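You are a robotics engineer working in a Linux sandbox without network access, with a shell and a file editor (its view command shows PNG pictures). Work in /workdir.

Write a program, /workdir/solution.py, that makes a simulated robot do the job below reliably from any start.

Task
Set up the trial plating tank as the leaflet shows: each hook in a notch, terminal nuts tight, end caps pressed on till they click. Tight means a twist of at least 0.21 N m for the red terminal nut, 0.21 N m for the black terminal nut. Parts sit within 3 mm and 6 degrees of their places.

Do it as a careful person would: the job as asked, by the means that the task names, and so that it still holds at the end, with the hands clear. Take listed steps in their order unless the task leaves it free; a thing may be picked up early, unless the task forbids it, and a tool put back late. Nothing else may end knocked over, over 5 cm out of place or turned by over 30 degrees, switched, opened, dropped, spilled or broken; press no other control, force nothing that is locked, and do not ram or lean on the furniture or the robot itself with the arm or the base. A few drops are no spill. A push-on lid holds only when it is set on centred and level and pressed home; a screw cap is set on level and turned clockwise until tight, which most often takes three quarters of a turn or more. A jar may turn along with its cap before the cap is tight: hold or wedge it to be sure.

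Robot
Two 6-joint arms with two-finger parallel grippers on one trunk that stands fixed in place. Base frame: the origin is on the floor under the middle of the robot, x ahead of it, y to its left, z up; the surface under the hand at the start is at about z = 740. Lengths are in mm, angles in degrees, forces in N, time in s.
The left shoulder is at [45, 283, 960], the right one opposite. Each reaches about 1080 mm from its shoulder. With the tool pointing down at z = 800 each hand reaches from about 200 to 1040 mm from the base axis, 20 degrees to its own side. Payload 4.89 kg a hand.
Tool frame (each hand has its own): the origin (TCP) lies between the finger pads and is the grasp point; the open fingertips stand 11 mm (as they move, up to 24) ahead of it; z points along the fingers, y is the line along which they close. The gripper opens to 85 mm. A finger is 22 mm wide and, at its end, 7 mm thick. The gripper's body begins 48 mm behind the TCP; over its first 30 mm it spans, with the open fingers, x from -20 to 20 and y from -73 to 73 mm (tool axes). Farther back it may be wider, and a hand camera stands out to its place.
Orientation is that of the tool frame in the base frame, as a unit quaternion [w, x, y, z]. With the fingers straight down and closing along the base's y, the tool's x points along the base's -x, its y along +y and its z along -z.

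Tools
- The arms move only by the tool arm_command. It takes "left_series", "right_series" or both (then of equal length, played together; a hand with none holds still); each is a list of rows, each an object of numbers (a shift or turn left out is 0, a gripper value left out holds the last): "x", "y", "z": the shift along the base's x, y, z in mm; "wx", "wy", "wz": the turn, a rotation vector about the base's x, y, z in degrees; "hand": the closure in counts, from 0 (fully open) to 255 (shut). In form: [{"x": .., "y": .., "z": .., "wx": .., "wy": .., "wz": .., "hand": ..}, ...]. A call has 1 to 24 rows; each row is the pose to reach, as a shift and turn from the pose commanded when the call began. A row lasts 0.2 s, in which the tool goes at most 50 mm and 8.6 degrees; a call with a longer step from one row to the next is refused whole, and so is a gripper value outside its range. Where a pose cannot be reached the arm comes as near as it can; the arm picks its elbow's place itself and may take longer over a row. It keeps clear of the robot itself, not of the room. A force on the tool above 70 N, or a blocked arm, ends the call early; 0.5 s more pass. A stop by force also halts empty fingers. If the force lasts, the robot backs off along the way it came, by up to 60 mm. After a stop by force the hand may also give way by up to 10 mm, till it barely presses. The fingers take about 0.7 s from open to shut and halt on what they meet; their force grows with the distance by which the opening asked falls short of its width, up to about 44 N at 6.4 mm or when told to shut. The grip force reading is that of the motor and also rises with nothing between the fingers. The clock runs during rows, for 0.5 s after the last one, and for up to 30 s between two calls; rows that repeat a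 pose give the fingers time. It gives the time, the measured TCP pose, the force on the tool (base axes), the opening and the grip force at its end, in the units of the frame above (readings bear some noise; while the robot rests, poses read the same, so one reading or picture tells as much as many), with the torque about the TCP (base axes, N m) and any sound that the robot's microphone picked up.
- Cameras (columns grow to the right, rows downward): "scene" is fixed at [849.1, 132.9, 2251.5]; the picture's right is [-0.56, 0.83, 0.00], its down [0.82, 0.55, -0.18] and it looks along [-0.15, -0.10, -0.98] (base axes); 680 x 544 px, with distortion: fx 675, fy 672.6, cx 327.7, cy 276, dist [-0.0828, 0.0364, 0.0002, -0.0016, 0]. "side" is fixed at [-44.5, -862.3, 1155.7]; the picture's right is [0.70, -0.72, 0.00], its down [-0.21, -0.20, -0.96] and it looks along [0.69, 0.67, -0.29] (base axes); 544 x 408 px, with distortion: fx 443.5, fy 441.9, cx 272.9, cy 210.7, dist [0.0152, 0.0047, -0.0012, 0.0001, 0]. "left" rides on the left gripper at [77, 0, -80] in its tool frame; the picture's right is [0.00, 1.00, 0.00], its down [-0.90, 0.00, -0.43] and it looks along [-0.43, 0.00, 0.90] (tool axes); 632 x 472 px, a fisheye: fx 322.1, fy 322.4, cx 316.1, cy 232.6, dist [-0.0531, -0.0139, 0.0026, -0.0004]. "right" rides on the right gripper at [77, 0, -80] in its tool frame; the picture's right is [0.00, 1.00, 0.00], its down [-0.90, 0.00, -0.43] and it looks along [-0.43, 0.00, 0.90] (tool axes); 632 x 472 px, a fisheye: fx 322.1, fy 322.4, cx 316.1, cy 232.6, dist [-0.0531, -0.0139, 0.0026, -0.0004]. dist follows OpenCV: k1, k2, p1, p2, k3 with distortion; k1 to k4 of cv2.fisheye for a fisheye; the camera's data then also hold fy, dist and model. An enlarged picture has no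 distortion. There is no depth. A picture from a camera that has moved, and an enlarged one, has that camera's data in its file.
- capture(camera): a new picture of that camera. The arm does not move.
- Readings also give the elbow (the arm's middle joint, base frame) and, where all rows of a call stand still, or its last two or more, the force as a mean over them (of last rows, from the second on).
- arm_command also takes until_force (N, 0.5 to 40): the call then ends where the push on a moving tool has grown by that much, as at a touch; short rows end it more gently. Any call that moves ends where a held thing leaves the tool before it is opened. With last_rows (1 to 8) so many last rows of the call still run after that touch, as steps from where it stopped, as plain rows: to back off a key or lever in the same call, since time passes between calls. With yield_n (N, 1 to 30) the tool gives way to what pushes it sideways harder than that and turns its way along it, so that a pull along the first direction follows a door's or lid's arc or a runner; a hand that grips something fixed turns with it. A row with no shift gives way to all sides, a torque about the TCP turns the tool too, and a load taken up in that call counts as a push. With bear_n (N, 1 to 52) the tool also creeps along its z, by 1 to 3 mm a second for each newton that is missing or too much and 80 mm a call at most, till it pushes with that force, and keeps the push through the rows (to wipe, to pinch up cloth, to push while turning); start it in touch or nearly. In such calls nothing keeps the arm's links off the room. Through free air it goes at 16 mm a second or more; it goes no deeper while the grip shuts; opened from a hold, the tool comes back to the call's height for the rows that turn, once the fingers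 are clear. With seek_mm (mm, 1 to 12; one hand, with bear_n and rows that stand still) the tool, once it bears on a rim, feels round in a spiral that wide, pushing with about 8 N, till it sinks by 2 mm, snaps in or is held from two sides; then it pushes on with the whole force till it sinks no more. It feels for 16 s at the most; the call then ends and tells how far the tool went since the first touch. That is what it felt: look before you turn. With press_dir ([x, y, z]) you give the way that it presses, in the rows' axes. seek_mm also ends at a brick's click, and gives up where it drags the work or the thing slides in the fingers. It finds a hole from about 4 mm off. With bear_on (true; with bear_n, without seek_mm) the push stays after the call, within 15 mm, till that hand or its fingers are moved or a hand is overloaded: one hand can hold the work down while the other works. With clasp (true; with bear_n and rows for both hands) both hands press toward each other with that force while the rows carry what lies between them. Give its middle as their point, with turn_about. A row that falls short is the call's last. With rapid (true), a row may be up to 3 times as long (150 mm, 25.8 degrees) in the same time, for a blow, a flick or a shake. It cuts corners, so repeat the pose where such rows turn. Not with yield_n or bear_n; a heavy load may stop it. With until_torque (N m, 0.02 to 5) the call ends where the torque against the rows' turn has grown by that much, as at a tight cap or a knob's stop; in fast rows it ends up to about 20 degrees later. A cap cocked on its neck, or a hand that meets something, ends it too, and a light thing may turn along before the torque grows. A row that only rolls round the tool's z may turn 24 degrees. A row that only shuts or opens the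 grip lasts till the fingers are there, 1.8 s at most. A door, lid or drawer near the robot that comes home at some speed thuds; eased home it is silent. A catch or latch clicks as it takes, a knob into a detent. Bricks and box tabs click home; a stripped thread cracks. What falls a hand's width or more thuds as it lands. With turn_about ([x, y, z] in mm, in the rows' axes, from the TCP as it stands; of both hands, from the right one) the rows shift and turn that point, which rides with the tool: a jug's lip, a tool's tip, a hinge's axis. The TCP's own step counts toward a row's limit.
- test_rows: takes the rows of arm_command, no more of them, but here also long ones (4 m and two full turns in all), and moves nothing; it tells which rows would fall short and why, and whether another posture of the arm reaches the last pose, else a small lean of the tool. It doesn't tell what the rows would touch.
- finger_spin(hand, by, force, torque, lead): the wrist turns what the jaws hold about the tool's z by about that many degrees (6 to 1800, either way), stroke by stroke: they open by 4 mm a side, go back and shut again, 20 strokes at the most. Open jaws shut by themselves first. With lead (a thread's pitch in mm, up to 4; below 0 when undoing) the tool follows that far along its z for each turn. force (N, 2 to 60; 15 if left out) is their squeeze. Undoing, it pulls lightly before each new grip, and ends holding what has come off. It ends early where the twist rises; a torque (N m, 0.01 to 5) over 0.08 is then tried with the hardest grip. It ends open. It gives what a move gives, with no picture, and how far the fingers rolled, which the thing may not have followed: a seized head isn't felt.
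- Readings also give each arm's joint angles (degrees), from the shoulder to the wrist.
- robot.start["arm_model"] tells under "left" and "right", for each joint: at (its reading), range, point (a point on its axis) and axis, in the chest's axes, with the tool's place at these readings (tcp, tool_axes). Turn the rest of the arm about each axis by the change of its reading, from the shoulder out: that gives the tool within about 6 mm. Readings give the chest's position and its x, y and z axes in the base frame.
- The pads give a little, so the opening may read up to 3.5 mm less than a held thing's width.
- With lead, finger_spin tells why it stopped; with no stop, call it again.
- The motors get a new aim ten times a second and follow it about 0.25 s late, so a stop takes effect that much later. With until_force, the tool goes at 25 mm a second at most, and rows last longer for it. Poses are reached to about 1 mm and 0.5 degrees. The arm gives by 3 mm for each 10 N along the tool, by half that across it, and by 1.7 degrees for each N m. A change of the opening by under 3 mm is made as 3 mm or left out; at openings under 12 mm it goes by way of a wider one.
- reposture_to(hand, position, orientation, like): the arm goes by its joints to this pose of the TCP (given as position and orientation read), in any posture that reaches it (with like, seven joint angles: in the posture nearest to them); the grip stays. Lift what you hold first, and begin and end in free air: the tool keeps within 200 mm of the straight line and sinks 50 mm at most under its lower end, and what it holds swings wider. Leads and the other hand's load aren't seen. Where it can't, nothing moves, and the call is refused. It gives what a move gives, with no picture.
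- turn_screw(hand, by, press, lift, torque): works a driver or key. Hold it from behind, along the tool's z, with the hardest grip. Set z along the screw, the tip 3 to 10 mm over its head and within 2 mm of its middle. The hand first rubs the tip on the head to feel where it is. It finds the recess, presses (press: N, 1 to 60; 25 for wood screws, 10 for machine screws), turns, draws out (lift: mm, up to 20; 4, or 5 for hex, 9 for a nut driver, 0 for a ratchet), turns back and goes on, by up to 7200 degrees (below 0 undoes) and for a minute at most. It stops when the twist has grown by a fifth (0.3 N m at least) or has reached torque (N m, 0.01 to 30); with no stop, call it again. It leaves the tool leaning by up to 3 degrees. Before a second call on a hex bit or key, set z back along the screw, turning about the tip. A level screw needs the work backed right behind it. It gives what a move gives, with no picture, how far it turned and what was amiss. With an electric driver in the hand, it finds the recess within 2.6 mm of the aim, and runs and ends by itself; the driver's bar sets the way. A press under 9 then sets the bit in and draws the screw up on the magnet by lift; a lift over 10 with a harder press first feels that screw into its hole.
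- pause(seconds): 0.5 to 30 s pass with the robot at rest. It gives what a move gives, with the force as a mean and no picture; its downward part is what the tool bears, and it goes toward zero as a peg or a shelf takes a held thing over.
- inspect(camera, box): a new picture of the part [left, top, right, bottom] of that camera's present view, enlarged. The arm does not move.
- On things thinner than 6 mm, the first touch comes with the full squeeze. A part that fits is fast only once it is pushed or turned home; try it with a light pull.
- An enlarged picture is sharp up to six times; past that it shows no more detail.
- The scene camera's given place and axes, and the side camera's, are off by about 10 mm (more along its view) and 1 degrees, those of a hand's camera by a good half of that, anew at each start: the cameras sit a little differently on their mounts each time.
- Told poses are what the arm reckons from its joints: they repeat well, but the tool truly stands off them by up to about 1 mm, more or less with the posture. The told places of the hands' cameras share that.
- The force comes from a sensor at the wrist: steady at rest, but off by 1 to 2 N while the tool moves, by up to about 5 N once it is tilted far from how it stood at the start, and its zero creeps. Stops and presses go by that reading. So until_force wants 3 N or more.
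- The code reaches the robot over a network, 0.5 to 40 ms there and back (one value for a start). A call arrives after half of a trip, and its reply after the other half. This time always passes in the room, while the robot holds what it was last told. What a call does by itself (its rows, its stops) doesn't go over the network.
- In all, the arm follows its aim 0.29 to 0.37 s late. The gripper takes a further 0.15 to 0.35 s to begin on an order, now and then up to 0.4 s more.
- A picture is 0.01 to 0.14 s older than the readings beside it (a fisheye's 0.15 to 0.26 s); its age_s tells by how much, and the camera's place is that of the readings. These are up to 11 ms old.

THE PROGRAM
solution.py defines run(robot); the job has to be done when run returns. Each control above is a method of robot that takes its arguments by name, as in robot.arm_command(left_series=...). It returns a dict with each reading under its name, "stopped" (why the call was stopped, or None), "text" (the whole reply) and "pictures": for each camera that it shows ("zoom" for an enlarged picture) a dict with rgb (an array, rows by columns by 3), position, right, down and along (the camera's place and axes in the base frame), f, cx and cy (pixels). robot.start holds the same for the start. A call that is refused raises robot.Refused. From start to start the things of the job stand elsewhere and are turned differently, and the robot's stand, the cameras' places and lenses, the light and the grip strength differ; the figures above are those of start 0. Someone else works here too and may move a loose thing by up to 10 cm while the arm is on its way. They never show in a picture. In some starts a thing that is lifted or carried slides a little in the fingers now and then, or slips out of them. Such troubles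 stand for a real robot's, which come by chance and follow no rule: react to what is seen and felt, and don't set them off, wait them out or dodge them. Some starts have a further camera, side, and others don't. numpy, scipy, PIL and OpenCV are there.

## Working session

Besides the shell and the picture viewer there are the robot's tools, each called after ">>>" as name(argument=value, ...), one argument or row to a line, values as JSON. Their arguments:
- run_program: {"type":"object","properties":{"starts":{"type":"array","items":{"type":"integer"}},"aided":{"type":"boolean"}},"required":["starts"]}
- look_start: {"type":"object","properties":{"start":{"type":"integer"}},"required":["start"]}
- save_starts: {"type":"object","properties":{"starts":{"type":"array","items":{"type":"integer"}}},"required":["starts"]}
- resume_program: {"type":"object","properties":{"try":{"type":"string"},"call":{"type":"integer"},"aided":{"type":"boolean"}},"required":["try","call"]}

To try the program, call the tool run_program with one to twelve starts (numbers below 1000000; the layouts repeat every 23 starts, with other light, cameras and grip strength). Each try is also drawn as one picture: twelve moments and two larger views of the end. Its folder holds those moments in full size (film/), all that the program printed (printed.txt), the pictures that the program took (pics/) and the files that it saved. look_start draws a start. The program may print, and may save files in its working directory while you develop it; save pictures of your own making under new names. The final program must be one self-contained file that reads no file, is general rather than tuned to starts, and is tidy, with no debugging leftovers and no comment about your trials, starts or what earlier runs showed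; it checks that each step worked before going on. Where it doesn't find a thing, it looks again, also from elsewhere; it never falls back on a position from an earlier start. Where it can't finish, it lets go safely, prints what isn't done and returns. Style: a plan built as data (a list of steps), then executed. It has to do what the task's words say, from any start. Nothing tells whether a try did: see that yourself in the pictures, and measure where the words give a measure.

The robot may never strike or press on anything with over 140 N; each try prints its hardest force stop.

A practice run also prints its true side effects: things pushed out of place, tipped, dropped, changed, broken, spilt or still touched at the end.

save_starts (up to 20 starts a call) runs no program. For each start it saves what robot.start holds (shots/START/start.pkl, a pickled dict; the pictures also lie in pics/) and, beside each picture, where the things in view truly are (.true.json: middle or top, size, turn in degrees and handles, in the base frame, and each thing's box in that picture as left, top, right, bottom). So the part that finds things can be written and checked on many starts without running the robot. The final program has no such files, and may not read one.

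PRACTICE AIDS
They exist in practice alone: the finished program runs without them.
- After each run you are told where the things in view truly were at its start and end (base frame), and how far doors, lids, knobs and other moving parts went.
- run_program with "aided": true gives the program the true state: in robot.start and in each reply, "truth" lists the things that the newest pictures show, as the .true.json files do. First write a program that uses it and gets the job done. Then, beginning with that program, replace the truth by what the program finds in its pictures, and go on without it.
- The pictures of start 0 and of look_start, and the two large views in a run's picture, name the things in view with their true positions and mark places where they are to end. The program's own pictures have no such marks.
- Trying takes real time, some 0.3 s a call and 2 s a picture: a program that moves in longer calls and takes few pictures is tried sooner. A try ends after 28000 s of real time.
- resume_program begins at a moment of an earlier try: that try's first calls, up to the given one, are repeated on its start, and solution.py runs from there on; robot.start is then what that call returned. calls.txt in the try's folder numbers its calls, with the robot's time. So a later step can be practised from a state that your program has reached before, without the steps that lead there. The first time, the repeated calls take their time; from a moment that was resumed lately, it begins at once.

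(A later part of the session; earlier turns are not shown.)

View /workdir/w/a.png

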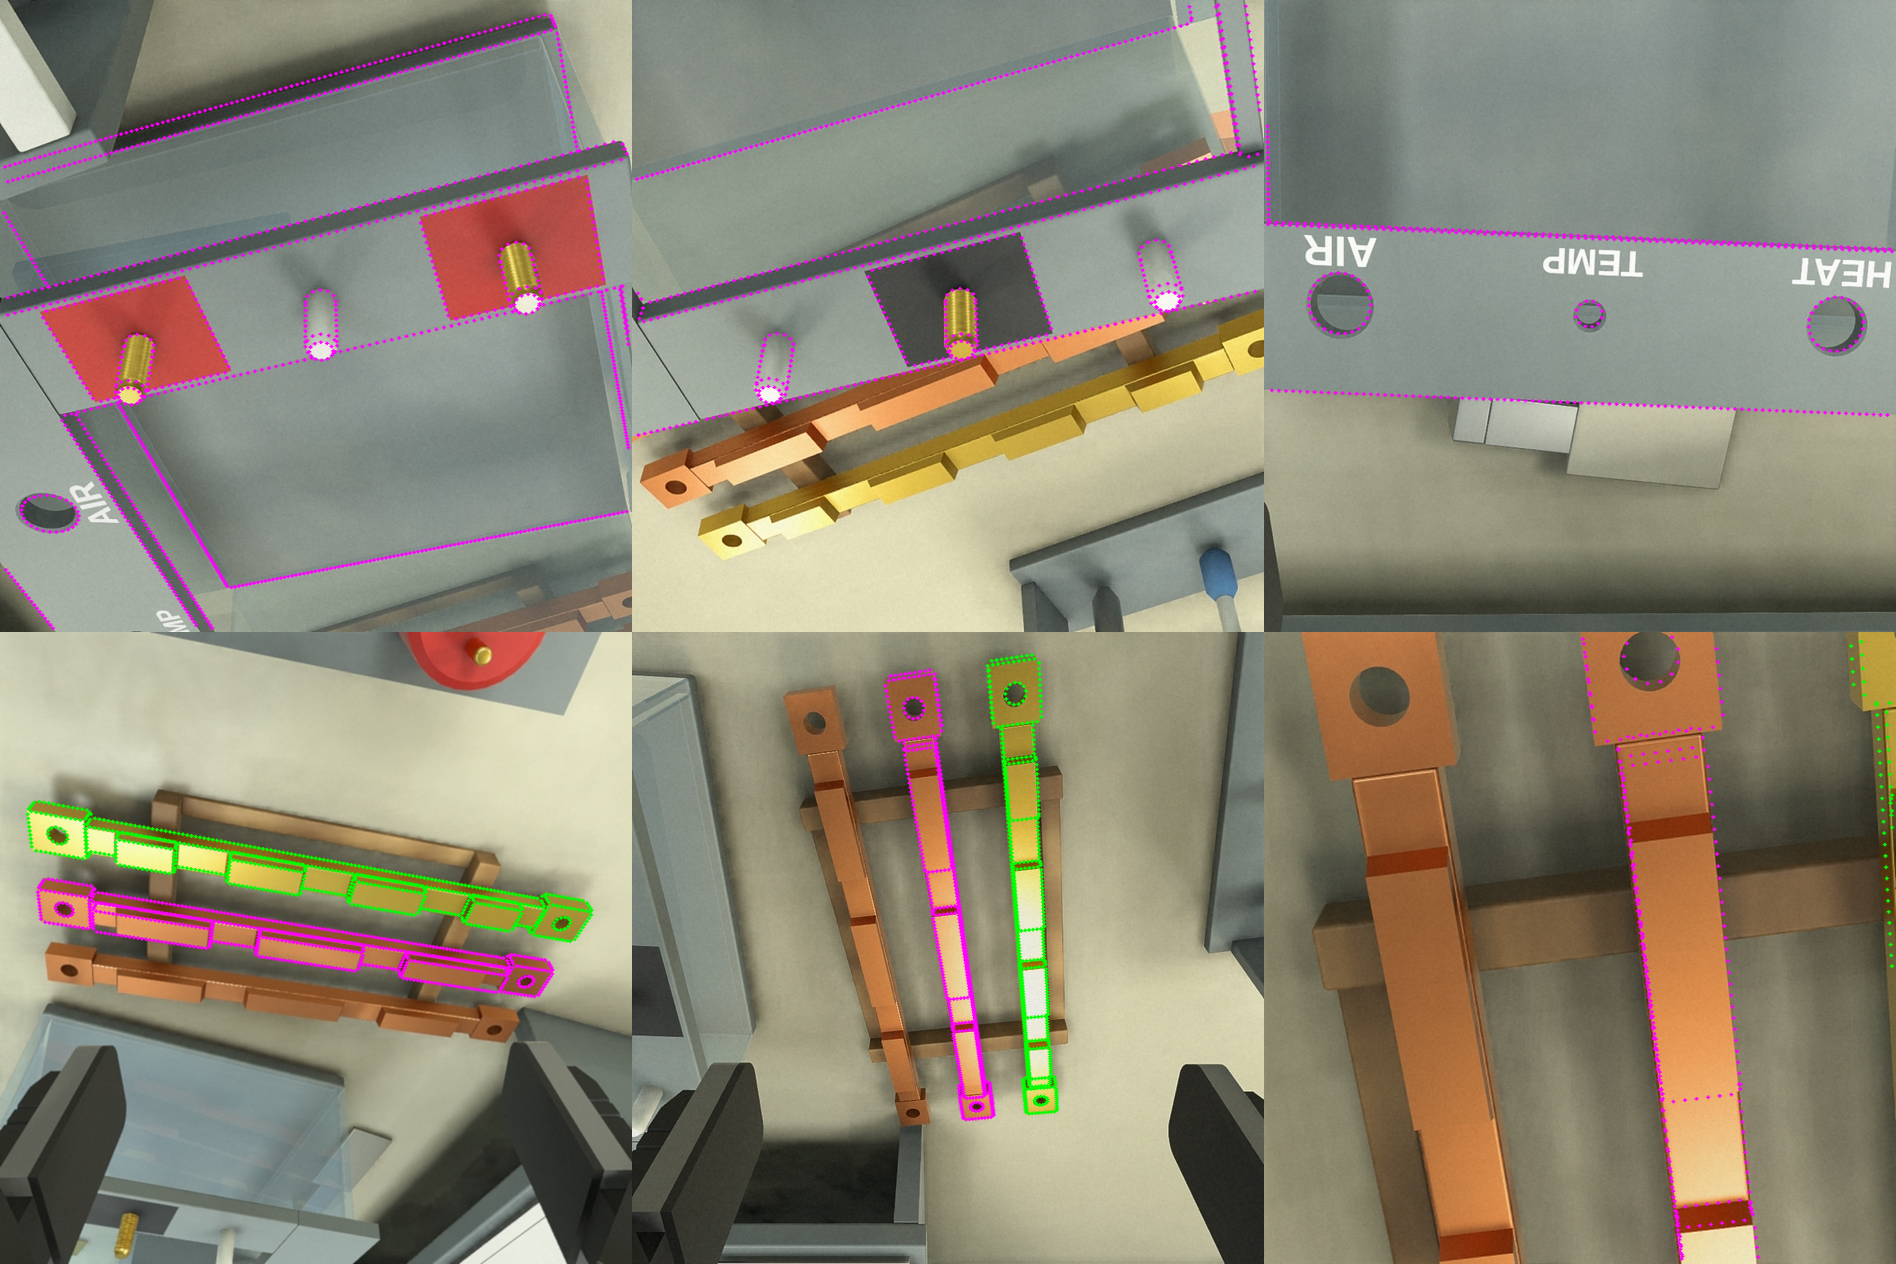

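```bash
cd /workdir && ls && ls w src runs && cat src/00_head.py src/10_shape.py
```

```text
pics
runs
shots
solution.py
src
start0
w
runs:
003_start0
004_start0
005_start1
006_start0
006_start1
006_start17
006_start6
007_start1

src:
00_head.py
10_shape.py
20_fit.py

w:
_sol.py
a.png
b.png
ba.py
c.png
d1.py
d2.py
dev.py
dimfit.py
dims.py
e1.py
e2.py
e3.py
grid.py
lib.py
lines.py
mk.py
scenes0.png
scenes1.png
scenes2.png
scenes3.png
sheet.py
"""Set up the trial plating tank as its leaflet shows.

The hand cameras calibrate themselves on a survey of the bench. Edges seen from several sides are
raised to 3-D lines, and models of the parts and fixtures are fitted to them. A list of steps then
takes each part to its seat: look, choose a grip that suits both ends (by way of the bench or the
other hand where none does), carry, seat by feel, and look again to check.

Lengths are in mm, angles in degrees, forces in N. A pose is a 4 x 4 matrix in the base frame.
"""
import itertools
from dataclasses import dataclass, field

import cv2
import numpy as np
from scipy.spatial import cKDTree
from scipy.spatial.transform import Rotation

HANDS = ("right", "left")
EX, EY, EZ = np.eye(3)


class Setback(Exception):
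    """A move or a check did not work out; the step may be tried again."""


# ---------------------------------------------------------------------------------------------
# Poses
# ---------------------------------------------------------------------------------------------

def unit(v):
    v = np.asarray(v, float)
    return v / np.maximum(np.linalg.norm(v, axis=-1, keepdims=True), 1e-12)


def norm(v):
    return np.linalg.norm(v, axis=-1)


def pose(rotation=None, position=(0, 0, 0)):
    rotation = np.eye(3) if rotation is None else np.asarray(rotation, float)
    position = np.asarray(position, float)
    out = np.zeros(np.broadcast_shapes(rotation.shape[:-2], position.shape[:-1]) + (4, 4))
    out[..., :3, :3], out[..., :3, 3], out[..., 3, 3] = rotation, position, 1
    return out


def shift(x=0.0, y=0.0, z=0.0):
    return pose(None, (x, y, z))


def turn(axis, degrees):
    """Turn (or turns, for an array of angles) about an axis through the origin."""
    vectors = np.multiply.outer(np.radians(degrees), unit(axis))
    matrices = Rotation.from_rotvec(vectors.reshape(-1, 3)).as_matrix()
    return pose(matrices.reshape(vectors.shape[:-1] + (3, 3)))


def inverse(T):
    R = np.swapaxes(T[..., :3, :3], -1, -2)
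    return pose(R, -(R @ T[..., :3, 3:])[..., 0])


def apply(T, points):
    return np.asarray(points, float) @ np.swapaxes(T[..., :3, :3], -1, -2) + (
        T[..., None, :3, 3] if T.ndim > 2 else T[:3, 3])


def moved(T, by):
    return pose(T[..., :3, :3], T[..., :3, 3] + by)


def rotvec(R):
    return np.degrees(Rotation.from_matrix(R).as_rotvec())


def frame(z, x):
    """Rotation whose z axis is z and whose x axis is as near to x as can be."""
    z = unit(z)
    y = unit(np.cross(z, x))
    return np.stack([np.cross(y, z), y, z + 0 * y], axis=-1)


def heading(T):
    return np.degrees(np.arctan2(T[1, 0], T[0, 0]))


def bearing(degrees):
    a = np.radians(degrees)
    return np.stack([np.cos(a), np.sin(a), 0 * a], axis=-1)


def angle_between(a, b):
    return np.degrees(np.arccos(np.clip((unit(a) * unit(b)).sum(-1), -1, 1)))


def between(A, B, step=8.0, step_angle=4.0):
    """Poses along the straight way from A to B, without A."""
    d, w = B[:3, 3] - A[:3, 3], rotvec(B[:3, :3] @ A[:3, :3].T)
    n = int(max(1, np.ceil(norm(d) / step), np.ceil(norm(w) / step_angle)))
    s = np.arange(1, n + 1)[:, None] / n
    return pose(Rotation.from_rotvec(np.radians(w) * s).as_matrix() @ A[:3, :3], A[:3, 3] + d * s)


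# ---------------------------------------------------------------------------------------------
# Shapes: unions of boxes and of turned profiles along the local z axis
# ---------------------------------------------------------------------------------------------

def box(x, y, z):
    """Box from three spans; a single number is a half width."""
    return np.array([(-s, s) if np.isscalar(s) else sorted(s) for s in (x, y, z)], float).T


def rectangle(x, y, z):
    (x0, y0, _), (x1, y1, _) = box(x, y, 0)
    corners = [(x0, y0, z), (x1, y0, z), (x1, y1, z), (x0, y1, z)]
    return [(corners[i - 1], corners[i]) for i in range(4)]


def spread(low, high, pitch):
    n = max(1, int(round((high - low) / pitch)))
    return low + (np.arange(n) + 0.5) * (high - low) / n


class Shape:
    """boxes and rounds (x, y, [(z, radius), ...]) are solid; marks and rings (x, y, z, radius)
    are further edges on their faces; glass is solid too, but shows no edges worth following."""

    def __init__(self, boxes=(), rounds=(), marks=(), rings=(), glass=(), pitch=3.0, grain=2.5):
        self.boxes = np.array(list(boxes) + list(glass)).reshape(-1, 2, 3)
        self.drums = np.array([(x, y, z0, z1, min(r0, r1), max(r0, r1)) for x, y, profile in rounds
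                               for (z0, r0), (z1, r1) in zip(profile, profile[1:]) if z1 > z0]).reshape(-1, 6)
        lines = [np.array(m, float) for m in marks] + [e for b in boxes for e in self._real_edges(b)]
        self.lines = np.array(lines).reshape(-1, 2, 3)
        samples = [(a + unit(b - a) * s, unit(b - a)) for a, b in self.lines if norm(b - a) > 2.5
                   for s in spread(0.7, norm(b - a) - 0.7, pitch)]
        circles = list(rings) + [(x, y, z, r) for x, y, profile in rounds for z, r in profile if r > 1.6]
        for x, y, z, r in circles:
            samples += [((x, y, z) + r * bearing(a), bearing(a + 90))
                        for a in spread(0, 360, min(30, np.degrees(pitch / r)))]
        self.points, self.tangents = np.array(samples).reshape(-1, 2, 3).transpose(1, 0, 2)
        self.flanks = np.array([(x, y, z, np.interp(z, (z0, z1), (r0, r1))) for x, y, profile in rounds
                                for (z0, r0), (z1, r1) in zip(profile, profile[1:]) if z1 - z0 > 4 * abs(r1 - r0) + 2
                                for z in spread(z0 + 0.5, z1 - 0.5, min(pitch, 3))]).reshape(-1, 4)
        hull = [box((x - r, x + r), (y - r, y + r), (z0, z1)) for x, y, z0, z1, _, r in self.drums]
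        corners = np.array(list(self.boxes) + hull).reshape(-1, 3)
        self.bounds = np.array([corners.min(0), corners.max(0)])
        self.middle, self.radius = self.bounds.mean(0), norm(self.bounds[1] - self.bounds[0]) / 2
        self.skin = self._skin(grain)

    def _real_edges(self, b):
        """The stretches of a box's edges along which the whole shape has a corner."""
        for axis in range(3):
            u, v = (axis + 1) % 3, (axis + 2) % 3
            cuts = np.unique(np.clip(self.boxes[:, :, axis], b[0, axis], b[1, axis]))
            for i, j in itertools.product((0, 1), repeat=2):
                line = np.zeros((len(cuts), 3))
                line[:, axis], line[:, u], line[:, v] = cuts, b[i, u], b[j, v]
                filled = sum(self.distance((line[1:] + line[:-1]) / 2 + np.eye(3)[u] * du + np.eye(3)[v] * dv) < 0
                             for du in (-0.1, 0.1) for dv in (-0.1, 0.1))
                flips = np.nonzero(np.diff(np.r_[0, filled % 2, 0]))[0]
                yield from (line[[start, stop]] for start, stop in flips.reshape(-1, 2))

    def _skin(self, grain):
        """Points over the surface, about four grains apart, for collision tests of a carried part."""
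        points = []
        for b in self.boxes:
            steps = [np.linspace(lo, hi, 2 + int((hi - lo) / (4 * grain))) for lo, hi in b.T]
            grid = np.array(list(itertools.product(*steps)))
            points += list(grid[((grid == b[0]) | (grid == b[1])).any(1)])
        for x, y, z0, z1, _, r in self.drums:
            points += [(x, y, z) + r * bearing(a) for z in np.linspace(z0, z1, 2 + int((z1 - z0) / (3 * grain)))
                       for a in range(0, 360, 30 if r > 8 else 90)]
        return np.array(points)

    def distance(self, points):
        """Signed distance of points (in the shape's frame) from its surface."""
        p = np.asarray(points, np.float32)
        x, y, z = p[..., 0], p[..., 1], p[..., 2]
        best = np.full(p.shape[:-1], 1e6, np.float32)
        gaps = [[np.abs(v - float(lo + hi) / 2) - float(hi - lo) / 2 for v, lo, hi in zip((x, y, z), *b)]
                for b in self.boxes]
        gaps += [[np.hypot(x - cx, y - cy) - r, np.abs(z - (z0 + z1) / 2) - (z1 - z0) / 2]
                 for cx, cy, z0, z1, _, r in self.drums.tolist()]
        for gap in gaps:
            outside = np.sqrt(sum(np.maximum(g, 0) ** 2 for g in gap))
            best = np.minimum(best, outside + np.minimum(np.maximum.reduce(gap), 0))
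        return best

    def hides(self, points, eye, inset=0.25):
        """Which sight lines from the points to the eye (both in the shape's frame) cross the shape."""
        d = eye - points
        d[np.abs(d) < 1e-9] = 1e-9
        hidden = np.zeros(len(points), bool)
        if len(self.boxes):
            a = (self.boxes[:, None, 0] + inset - points) / d
            b = (self.boxes[:, None, 1] - inset - points) / d
            enter, leave = np.minimum(a, b).max(2), np.maximum(a, b).min(2)
            hidden |= (np.maximum(enter, 0) < np.minimum(leave, 1)).any(0)
        if len(self.drums):
            x, y, z0, z1, r, _ = self.drums.T[:, :, None]
            a, b = (z0 + 0.1 - points[:, 2]) / d[:, 2], (z1 - 0.1 - points[:, 2]) / d[:, 2]
            enter, leave = np.maximum(np.minimum(a, b), 0), np.minimum(np.maximum(a, b), 1)
            px, py = points[:, 0] - x, points[:, 1] - y
            t = np.clip(-(px * d[:, 0] + py * d[:, 1]) / (d[:, 0] ** 2 + d[:, 1] ** 2), enter, leave)
            hidden |= ((enter < leave) & (np.hypot(px + t * d[:, 0], py + t * d[:, 1]) < r - inset)).any(0)
        return hidden

    def outline(self, eye):
        """Points and tangents of the edges that an eye (in the shape's frame) sees."""
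        points, tangents = self.points, self.tangents
        if len(self.flanks):
            axis, r = self.flanks[:, :3], self.flanks[:, 3:]
            toward = (eye - axis) * (1, 1, 0)
            c = np.minimum(r / np.maximum(norm(toward), 1e-6)[:, None], 1)
            near, side = axis + unit(toward) * r * c, np.cross(EZ, unit(toward)) * r * np.sqrt(1 - c * c)
            points = np.vstack([points, near + side, near - side])
            tangents = np.vstack([tangents, np.tile(EZ, (2 * len(axis), 1))])
        seen = ~self.hides(points, eye) & (np.abs((unit(eye - points) * tangents).sum(1)) < 0.96)
        return points[seen], tangents[seen]


@dataclass(eq=False)
class Thing:
    kind: str
    shape: Shape
    pose: np.ndarray
    score: float = 0.0
    seat: object = None
    failed: list = field(default_factory=list)

    @property
    def middle(self):
        return apply(self.pose, self.shape.middle)
```

```bash
cd /workdir && cat src/20_fit.py && cat w/lib.py w/mk.py w/dev.py w/e2.py
```

```text
# ---------------------------------------------------------------------------------------------
# Pictures, and fitting a shape to their edges
# ---------------------------------------------------------------------------------------------

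class View:
    """An enlarged (undistorted) picture with its camera's pose; blinds hide part of it."""

    def __init__(self, picture, hand):
        u, _, v = np.linalg.svd(np.array([picture["right"], picture["down"], picture["along"]], float).T)
        self.told = self.pose = pose(u @ v, picture["position"])
        self.hand, self.rgb, self.blinds = hand, picture["rgb"], []
        self.f, self.centre = picture["f"], np.array([picture["cx"], picture["cy"]], float)
        self.size = np.array(self.rgb.shape[1::-1])
        self._slopes = None

    @property
    def eye(self):
        return self.pose[:3, 3]

    def project(self, points):
        """Pixels and depths of points."""
        p = (points - self.eye) @ self.pose[:3, :3]
        return p[..., :2] / np.maximum(p[..., 2:], 1e-3) * self.f + self.centre, p[..., 2]

    def rays(self, pixels):
        flat = (pixels - self.centre) / self.f
        return unit(np.concatenate([flat, np.ones(flat.shape[:-1] + (1,))], -1)) @ self.pose[:3, :3].T

    def holds(self, points, border=3.0):
        pixels, depth = self.project(points)
        return (depth > 20) & (pixels > border).all(-1) & (pixels < self.size - 1 - border).all(-1)

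    def sees(self, points, others):
        """Which points are in the picture and not hidden by any of the other things."""
        seen = self.holds(points)
        if not seen.any():
            return seen
        middle = points[seen].mean(0)
        reach, way = norm(points[seen] - middle).max(), self.eye - middle
        for other in itertools.chain(self.blinds, others):
            offset = other.middle - middle
            if norm(offset - way * np.clip(offset @ way / (way @ way), 0, 1)) < reach + other.shape.radius:
                local = inverse(other.pose)
                seen[seen] = ~other.shape.hides(apply(local, points[seen]), apply(local, self.eye))
        return seen

    def lab(self):
        return cv2.cvtColor(self.rgb.astype(np.float32) / 255, cv2.COLOR_RGB2Lab)

    def slopes(self):
        """Structure tensor of the colours, in units of the picture's own grain."""
        if self._slopes is None:
            image = cv2.GaussianBlur(np.sqrt(self.rgb.astype(np.float32) + 12) * 24, (0, 0), 0.8)
            gx, gy = (cv2.Scharr(image, cv2.CV_32F, *order, scale=1 / 32) for order in ((1, 0), (0, 1)))
            tensor = np.dstack([(gx * gx).sum(2), (gx * gy).sum(2), (gy * gy).sum(2)])
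            grain = np.percentile(tensor[::3, ::3, 0] + tensor[::3, ::3, 2], 40) + 0.5
            self._slopes = (np.clip(tensor / grain, -6e4, 6e4)).astype(np.float16)
        return self._slopes

    def edges_near(self, pixels, normals, reach):
        """Offset (along the normals) and worth (0..1) of the likeliest edge within about reach pixels."""
        span = int(np.ceil(min(2.2 * reach, 40))) + 1
        steps = np.arange(-span, span + 1, dtype=np.float32)
        at = (pixels[:, None] + normals[:, None] * steps[:, None]).astype(np.float32)
        low = np.clip(np.floor(at.min((0, 1))).astype(int) - 1, 0, self.size - 2)
        high = np.clip(np.ceil(at.max((0, 1))).astype(int) + 2, low + 2, self.size)
        window = self.slopes()[low[1]:high[1], low[0]:high[0]].astype(np.float32)
        J = cv2.remap(window, at - low.astype(np.float32), None, cv2.INTER_LINEAR)
        nx, ny = normals[:, :1], normals[:, 1:]
        across = J[..., 0] * nx * nx + 2 * J[..., 1] * nx * ny + J[..., 2] * ny * ny
        along = J[..., 0] + J[..., 2] - across
        size = np.sqrt(np.maximum(across, 0))
        before, here, after = size[:, :-2], size[:, 1:-1], size[:, 2:]
        peak = (here >= before) & (here > after)
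        offset = steps[1:-1] + np.where(peak, (before - after) / (2 * (before - 2 * here + after) - 1e-6), 0)
        clean = np.sqrt(np.maximum(across - 6 * along - 1.5, 0))[:, 1:-1]
        worth = peak * clean / (clean + 1.5) * np.exp(-0.5 * (offset / reach) ** 2)
        best = np.arange(len(pixels)), worth.argmax(1)
        return offset[best], worth[best]


def edge_terms(view, points, tangents, pivot, reach):
    """Offsets (mm) of the picture's edges from these points, their worth, and how a small shift
    and turn (radians) about the pivot would move the points."""
    pixels, depth = view.project(points)
    ahead = unit(view.project(points + 0.1 * tangents)[0] - pixels)
    normals = np.c_[-ahead[:, 1], ahead[:, 0]]
    scale = view.f / depth
    offset, worth = view.edges_near(pixels, normals, max(reach * np.median(scale), 0.8))
    across = np.c_[normals, -((pixels - view.centre) * normals).sum(1) / view.f] @ view.pose[:3, :3].T
    return offset / scale, worth, np.c_[across, np.cross(points - pivot, across)]


def visible_edges(shape, T, view, others=(), thin=1):
    points, tangents = shape.outline(apply(inverse(T), view.eye))
    points, tangents = points[::thin], tangents[::thin]
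    seen = view.sees(apply(T, points), others)
    return points[seen], tangents[seen]


def nudged(T, step, pivot):
    R = Rotation.from_rotvec(step[3:]).as_matrix()
    return pose(R, pivot + step[:3] - R @ pivot) @ T


FREE = (20, 20, 20, 30, 30, 30)
STANDING = (20, 20, 1, 0.01, 0.01, 30)


def fit(shape, T, views, others=(), reaches=(2, 1, 0.5), slack=FREE, axes=np.eye(3), pivot=None, thin=1):
    """Pull a shape's pose onto the edges in the views. slack is how far it may stray along and
    about the axes. Gives the pose and, for each view, the share of edge found and its length."""
    pivot = apply(T, shape.middle) if pivot is None else pivot
    basis = np.kron(np.eye(2), axes)
    prior = basis @ np.diag(1 / np.r_[slack[:3], np.radians(slack[3:])] ** 2) @ basis.T
    strayed, tally = np.zeros(6), np.zeros((len(views), 2))
    for stage, reach in enumerate(reaches):
        if stage % 2 == 0:
            edges = [visible_edges(shape, T, view, others, thin) for view in views]
        for _ in range(2):
            terms = {i: edge_terms(view, apply(T, points), tangents @ T[:3, :3].T, pivot, reach)
                     for i, (view, (points, tangents)) in enumerate(zip(views, edges)) if len(points) > 2}
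            if not terms:
                return T, tally
            offset, worth, J = (np.concatenate(column) for column in zip(*terms.values()))
            step = np.zeros(6)
            for _ in range(3):
                weight = worth / (1 + ((offset - J @ step) / (0.7 * reach)) ** 2) / (4 * reach ** 2)
                step = np.linalg.solve(J.T @ (J * weight[:, None]) + prior, J.T @ (weight * offset) - prior @ strayed)
            T, strayed = nudged(T, step, pivot + strayed[:3]), strayed + step
    for i, (_, worth, _) in terms.items():
        tally[i] = worth.mean(), len(worth) * thin
    return T, tally


def support(tally):
    """One figure for how well the edges of a fit were found: about 0.6 if true, under 0.3 if false."""
    return float(tally[:, 0] @ tally[:, 1] / (tally[:, 1].sum() + 25))


import glob,json,pickle,sys,time,os,types
sys.path.insert(0,'/workdir/w')
import mk
open('/workdir/w/_sol.py','w').write(mk.source())
from _sol import *
import _sol
from sheet import sheet
np.set_printoptions(precision=2,suppress=True,linewidth=170)
def loadview(f,hand='right'):
    j=json.load(open(f[:-3]+'json')); j['rgb']=cv2.imread(f)[:,:,::-1].copy(); v=View(j,hand); v.name=f; return v
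def oldviews(d,cal,hands=None):
    x=pickle.load(open(cal+'/ba.pkl','rb'))[0]; fs=sorted(glob.glob(d+'/pics/*zoom.png'))
    if hands is None: hands=[m[0] for m in pickle.load(open(d+'/views.pkl','rb'))]
    out=[]
    for f,h in zip(fs,hands):
        v=loadview(f,h); e=x[:6] if h=='right' else x[6:12]
        v.pose=v.told@pose(Rotation.from_rotvec(e[:3]).as_matrix().T,e[3:]); out.append(v)
    return out
def draw(v,things,others=(),crop=None,up=1):
    im=v.rgb[:,:,::-1].copy(); im=cv2.resize(im,None,fx=up,fy=up,interpolation=cv2.INTER_CUBIC); allp=[]
    for k,t in enumerate(things):
        p,_=visible_edges(t.shape,t.pose,v,[o for o in others if o is not t])
        px=(v.project(apply(t.pose,p))[0]+0.5)*up-0.5; allp+=list(px)
        for q in px: cv2.circle(im,tuple((q*16).astype(int)),20,[(255,0,255),(0,255,0),(255,128,0),(0,0,255)][k%4],-1,cv2.LINE_AA,4)
    if crop and allp:
        a=np.array(allp); c=(a.min(0)+a.max(0))/2; h=int((a.max(0)-a.min(0)).max()/2*1.15+10)
        im=cv2.getRectSubPix(im,(2*h,2*h),tuple(map(float,c)))
    return im
def truth(s):
    seen={}
    for f in glob.glob(f'/workdir/shots/{s%23}/pics/*.true.json'):
        for th in json.load(open(f))['things']: seen[(th['name'],tuple(th['centre']))]=th
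    return list(seen.values())
import glob,sys
def source(): return ''.join(open(f).read() for f in sorted(glob.glob('/workdir/src/*.py')))
if __name__=='__main__':
    s=source()
    for f in sys.argv[1:]: s+='\n\n'+open(f).read()
    open('/workdir/solution.py','w').write(s.rstrip()+'\n'); compile(s,'solution.py','exec'); print(s.count('\n'),'lines')
import numpy as np, pickle, time, cv2
from scipy.spatial.transform import Rotation as Rot
def rot(axis,deg): 
    a=np.array(axis,float); return Rot.from_rotvec(a/np.linalg.norm(a)*np.radians(deg)).as_matrix()
DOWN=np.diag([-1.,1,-1])
CAMP=np.array([77,0,-80.]); CAMA=np.array([-0.429,0,0.9034])
def quat(R): return [float(v) for v in Rot.from_matrix(R).as_quat(scalar_first=True)]
class Bot:
    def __init__(s,robot): s.r=robot; s.last=robot.start
    def call(s,name,**k):
        r=getattr(s.r,name)(**k)
        if 'left_position' in r: s.last=r
        return r
    def pose(s,h): return np.array(s.last[h+'_position'],float),Rot.from_quat(s.last[h+'_orientation'],scalar_first=True).as_matrix()
    def go(s,h,p,R,hand=None,step=40,**k):
        p0,R0=s.pose(h); d=np.array(p)-p0; w=np.degrees(Rot.from_matrix(R@R0.T).as_rotvec())
        n=int(max(1,np.ceil(np.linalg.norm(d)/step),np.ceil(np.linalg.norm(w)/8)))
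        done=0
        while done<n:
            m=min(24,n-done); rows=[]
            for i in range(1,m+1):
                row=dict(zip(('x','y','z','wx','wy','wz'),map(float,np.r_[d,w]*i/n)))
                if hand is not None: row['hand']=hand
                rows.append(row)
            r=s.call('arm_command',**{h+'_series':rows},**k); done+=m
            if r['stopped']: print('STOP',r['stopped']); break
        return r
    def look(s,h,target,dist,yaw=0,tilt=0):
        """camera looks at target; tilt = angle of view from straight down, toward heading yaw"""
        R=rot([0,0,1],yaw)@rot([0,1,0],-(tilt-25.4))@DOWN
        p=np.array(target)-R@CAMA*dist-R@CAMP
        s.go(h,p,R); s.call('pause',seconds=0.5)
    def zoom(s,h,half=53,c=(316,233)):
        return s.r.inspect(camera=h,box=[int(c[0]-half),int(c[1]-half),int(c[0]+half),int(c[1]+half)])
def view(b,h,cam,target,yaw,box=(150,130,482,140)):
    """camera at cam; window centre (17 deg above the axis) aimed at target; tool heading yaw"""
    d=np.array(target,float)-cam; d/=np.linalg.norm(d)
    R=rot([0,0,1],yaw)@DOWN
    a=R@np.array([-np.sin(np.radians(8)),0,np.cos(np.radians(8))])
    ax=np.cross(a,d); ang=np.degrees(np.arcsin(np.linalg.norm(ax)))
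    if ang>0.01: R=rot(ax,ang)@R
    b.go(h,np.array(cam)-R@CAMP,R); b.call('pause',seconds=0.5)
    r=b.r.inspect(camera=h,box=list(box))
    return (h,b.pose(h),b.last[h+'_joint angles'],r['pictures']['zoom'])
def run(robot):
    b=Bot(robot); t=time.time(); out=[]
    b.go('left',[450,450,1150],DOWN)
    for cam,T,yaw in [((420,-200,1200),(560,-150,740),0),((350,-380,1150),(600,-330,740),30),((420,-620,1150),(620,-420,740),60),((620,-600,1200),(740,-400,740),80),
                      ((600,-380,1250),(760,-380,740),0),((620,-150,1250),(760,-200,740),-30),((560,50,1230),(700,-120,740),-60),((380,-20,1150),(620,-130,740),-20),((450,-300,1150),(850,-150,900),10)]:
        out.append(view(b,'right',np.array(cam,float),T,yaw))
    b.go('right',[450,-450,1150],DOWN)
    for cam,T,yaw in [((420,200,1200),(560,200,740),0),((350,380,1150),(600,330,740),-30),((420,620,1150),(620,380,740),-60),((620,600,1200),(740,350,740),-80),
                      ((600,380,1250),(760,330,740),0),((620,150,1250),(760,200,740),30),((560,-50,1230),(700,120,740),60),((380,20,1150),(620,130,740),20),((450,200,1150),(850,50,900),-10)]:
        out.append(view(b,'left',np.array(cam,float),T,yaw))
    for o in out: o[3].pop('rgb')
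    pickle.dump(out,open('views.pkl','wb'))
    print(time.time()-t)
```

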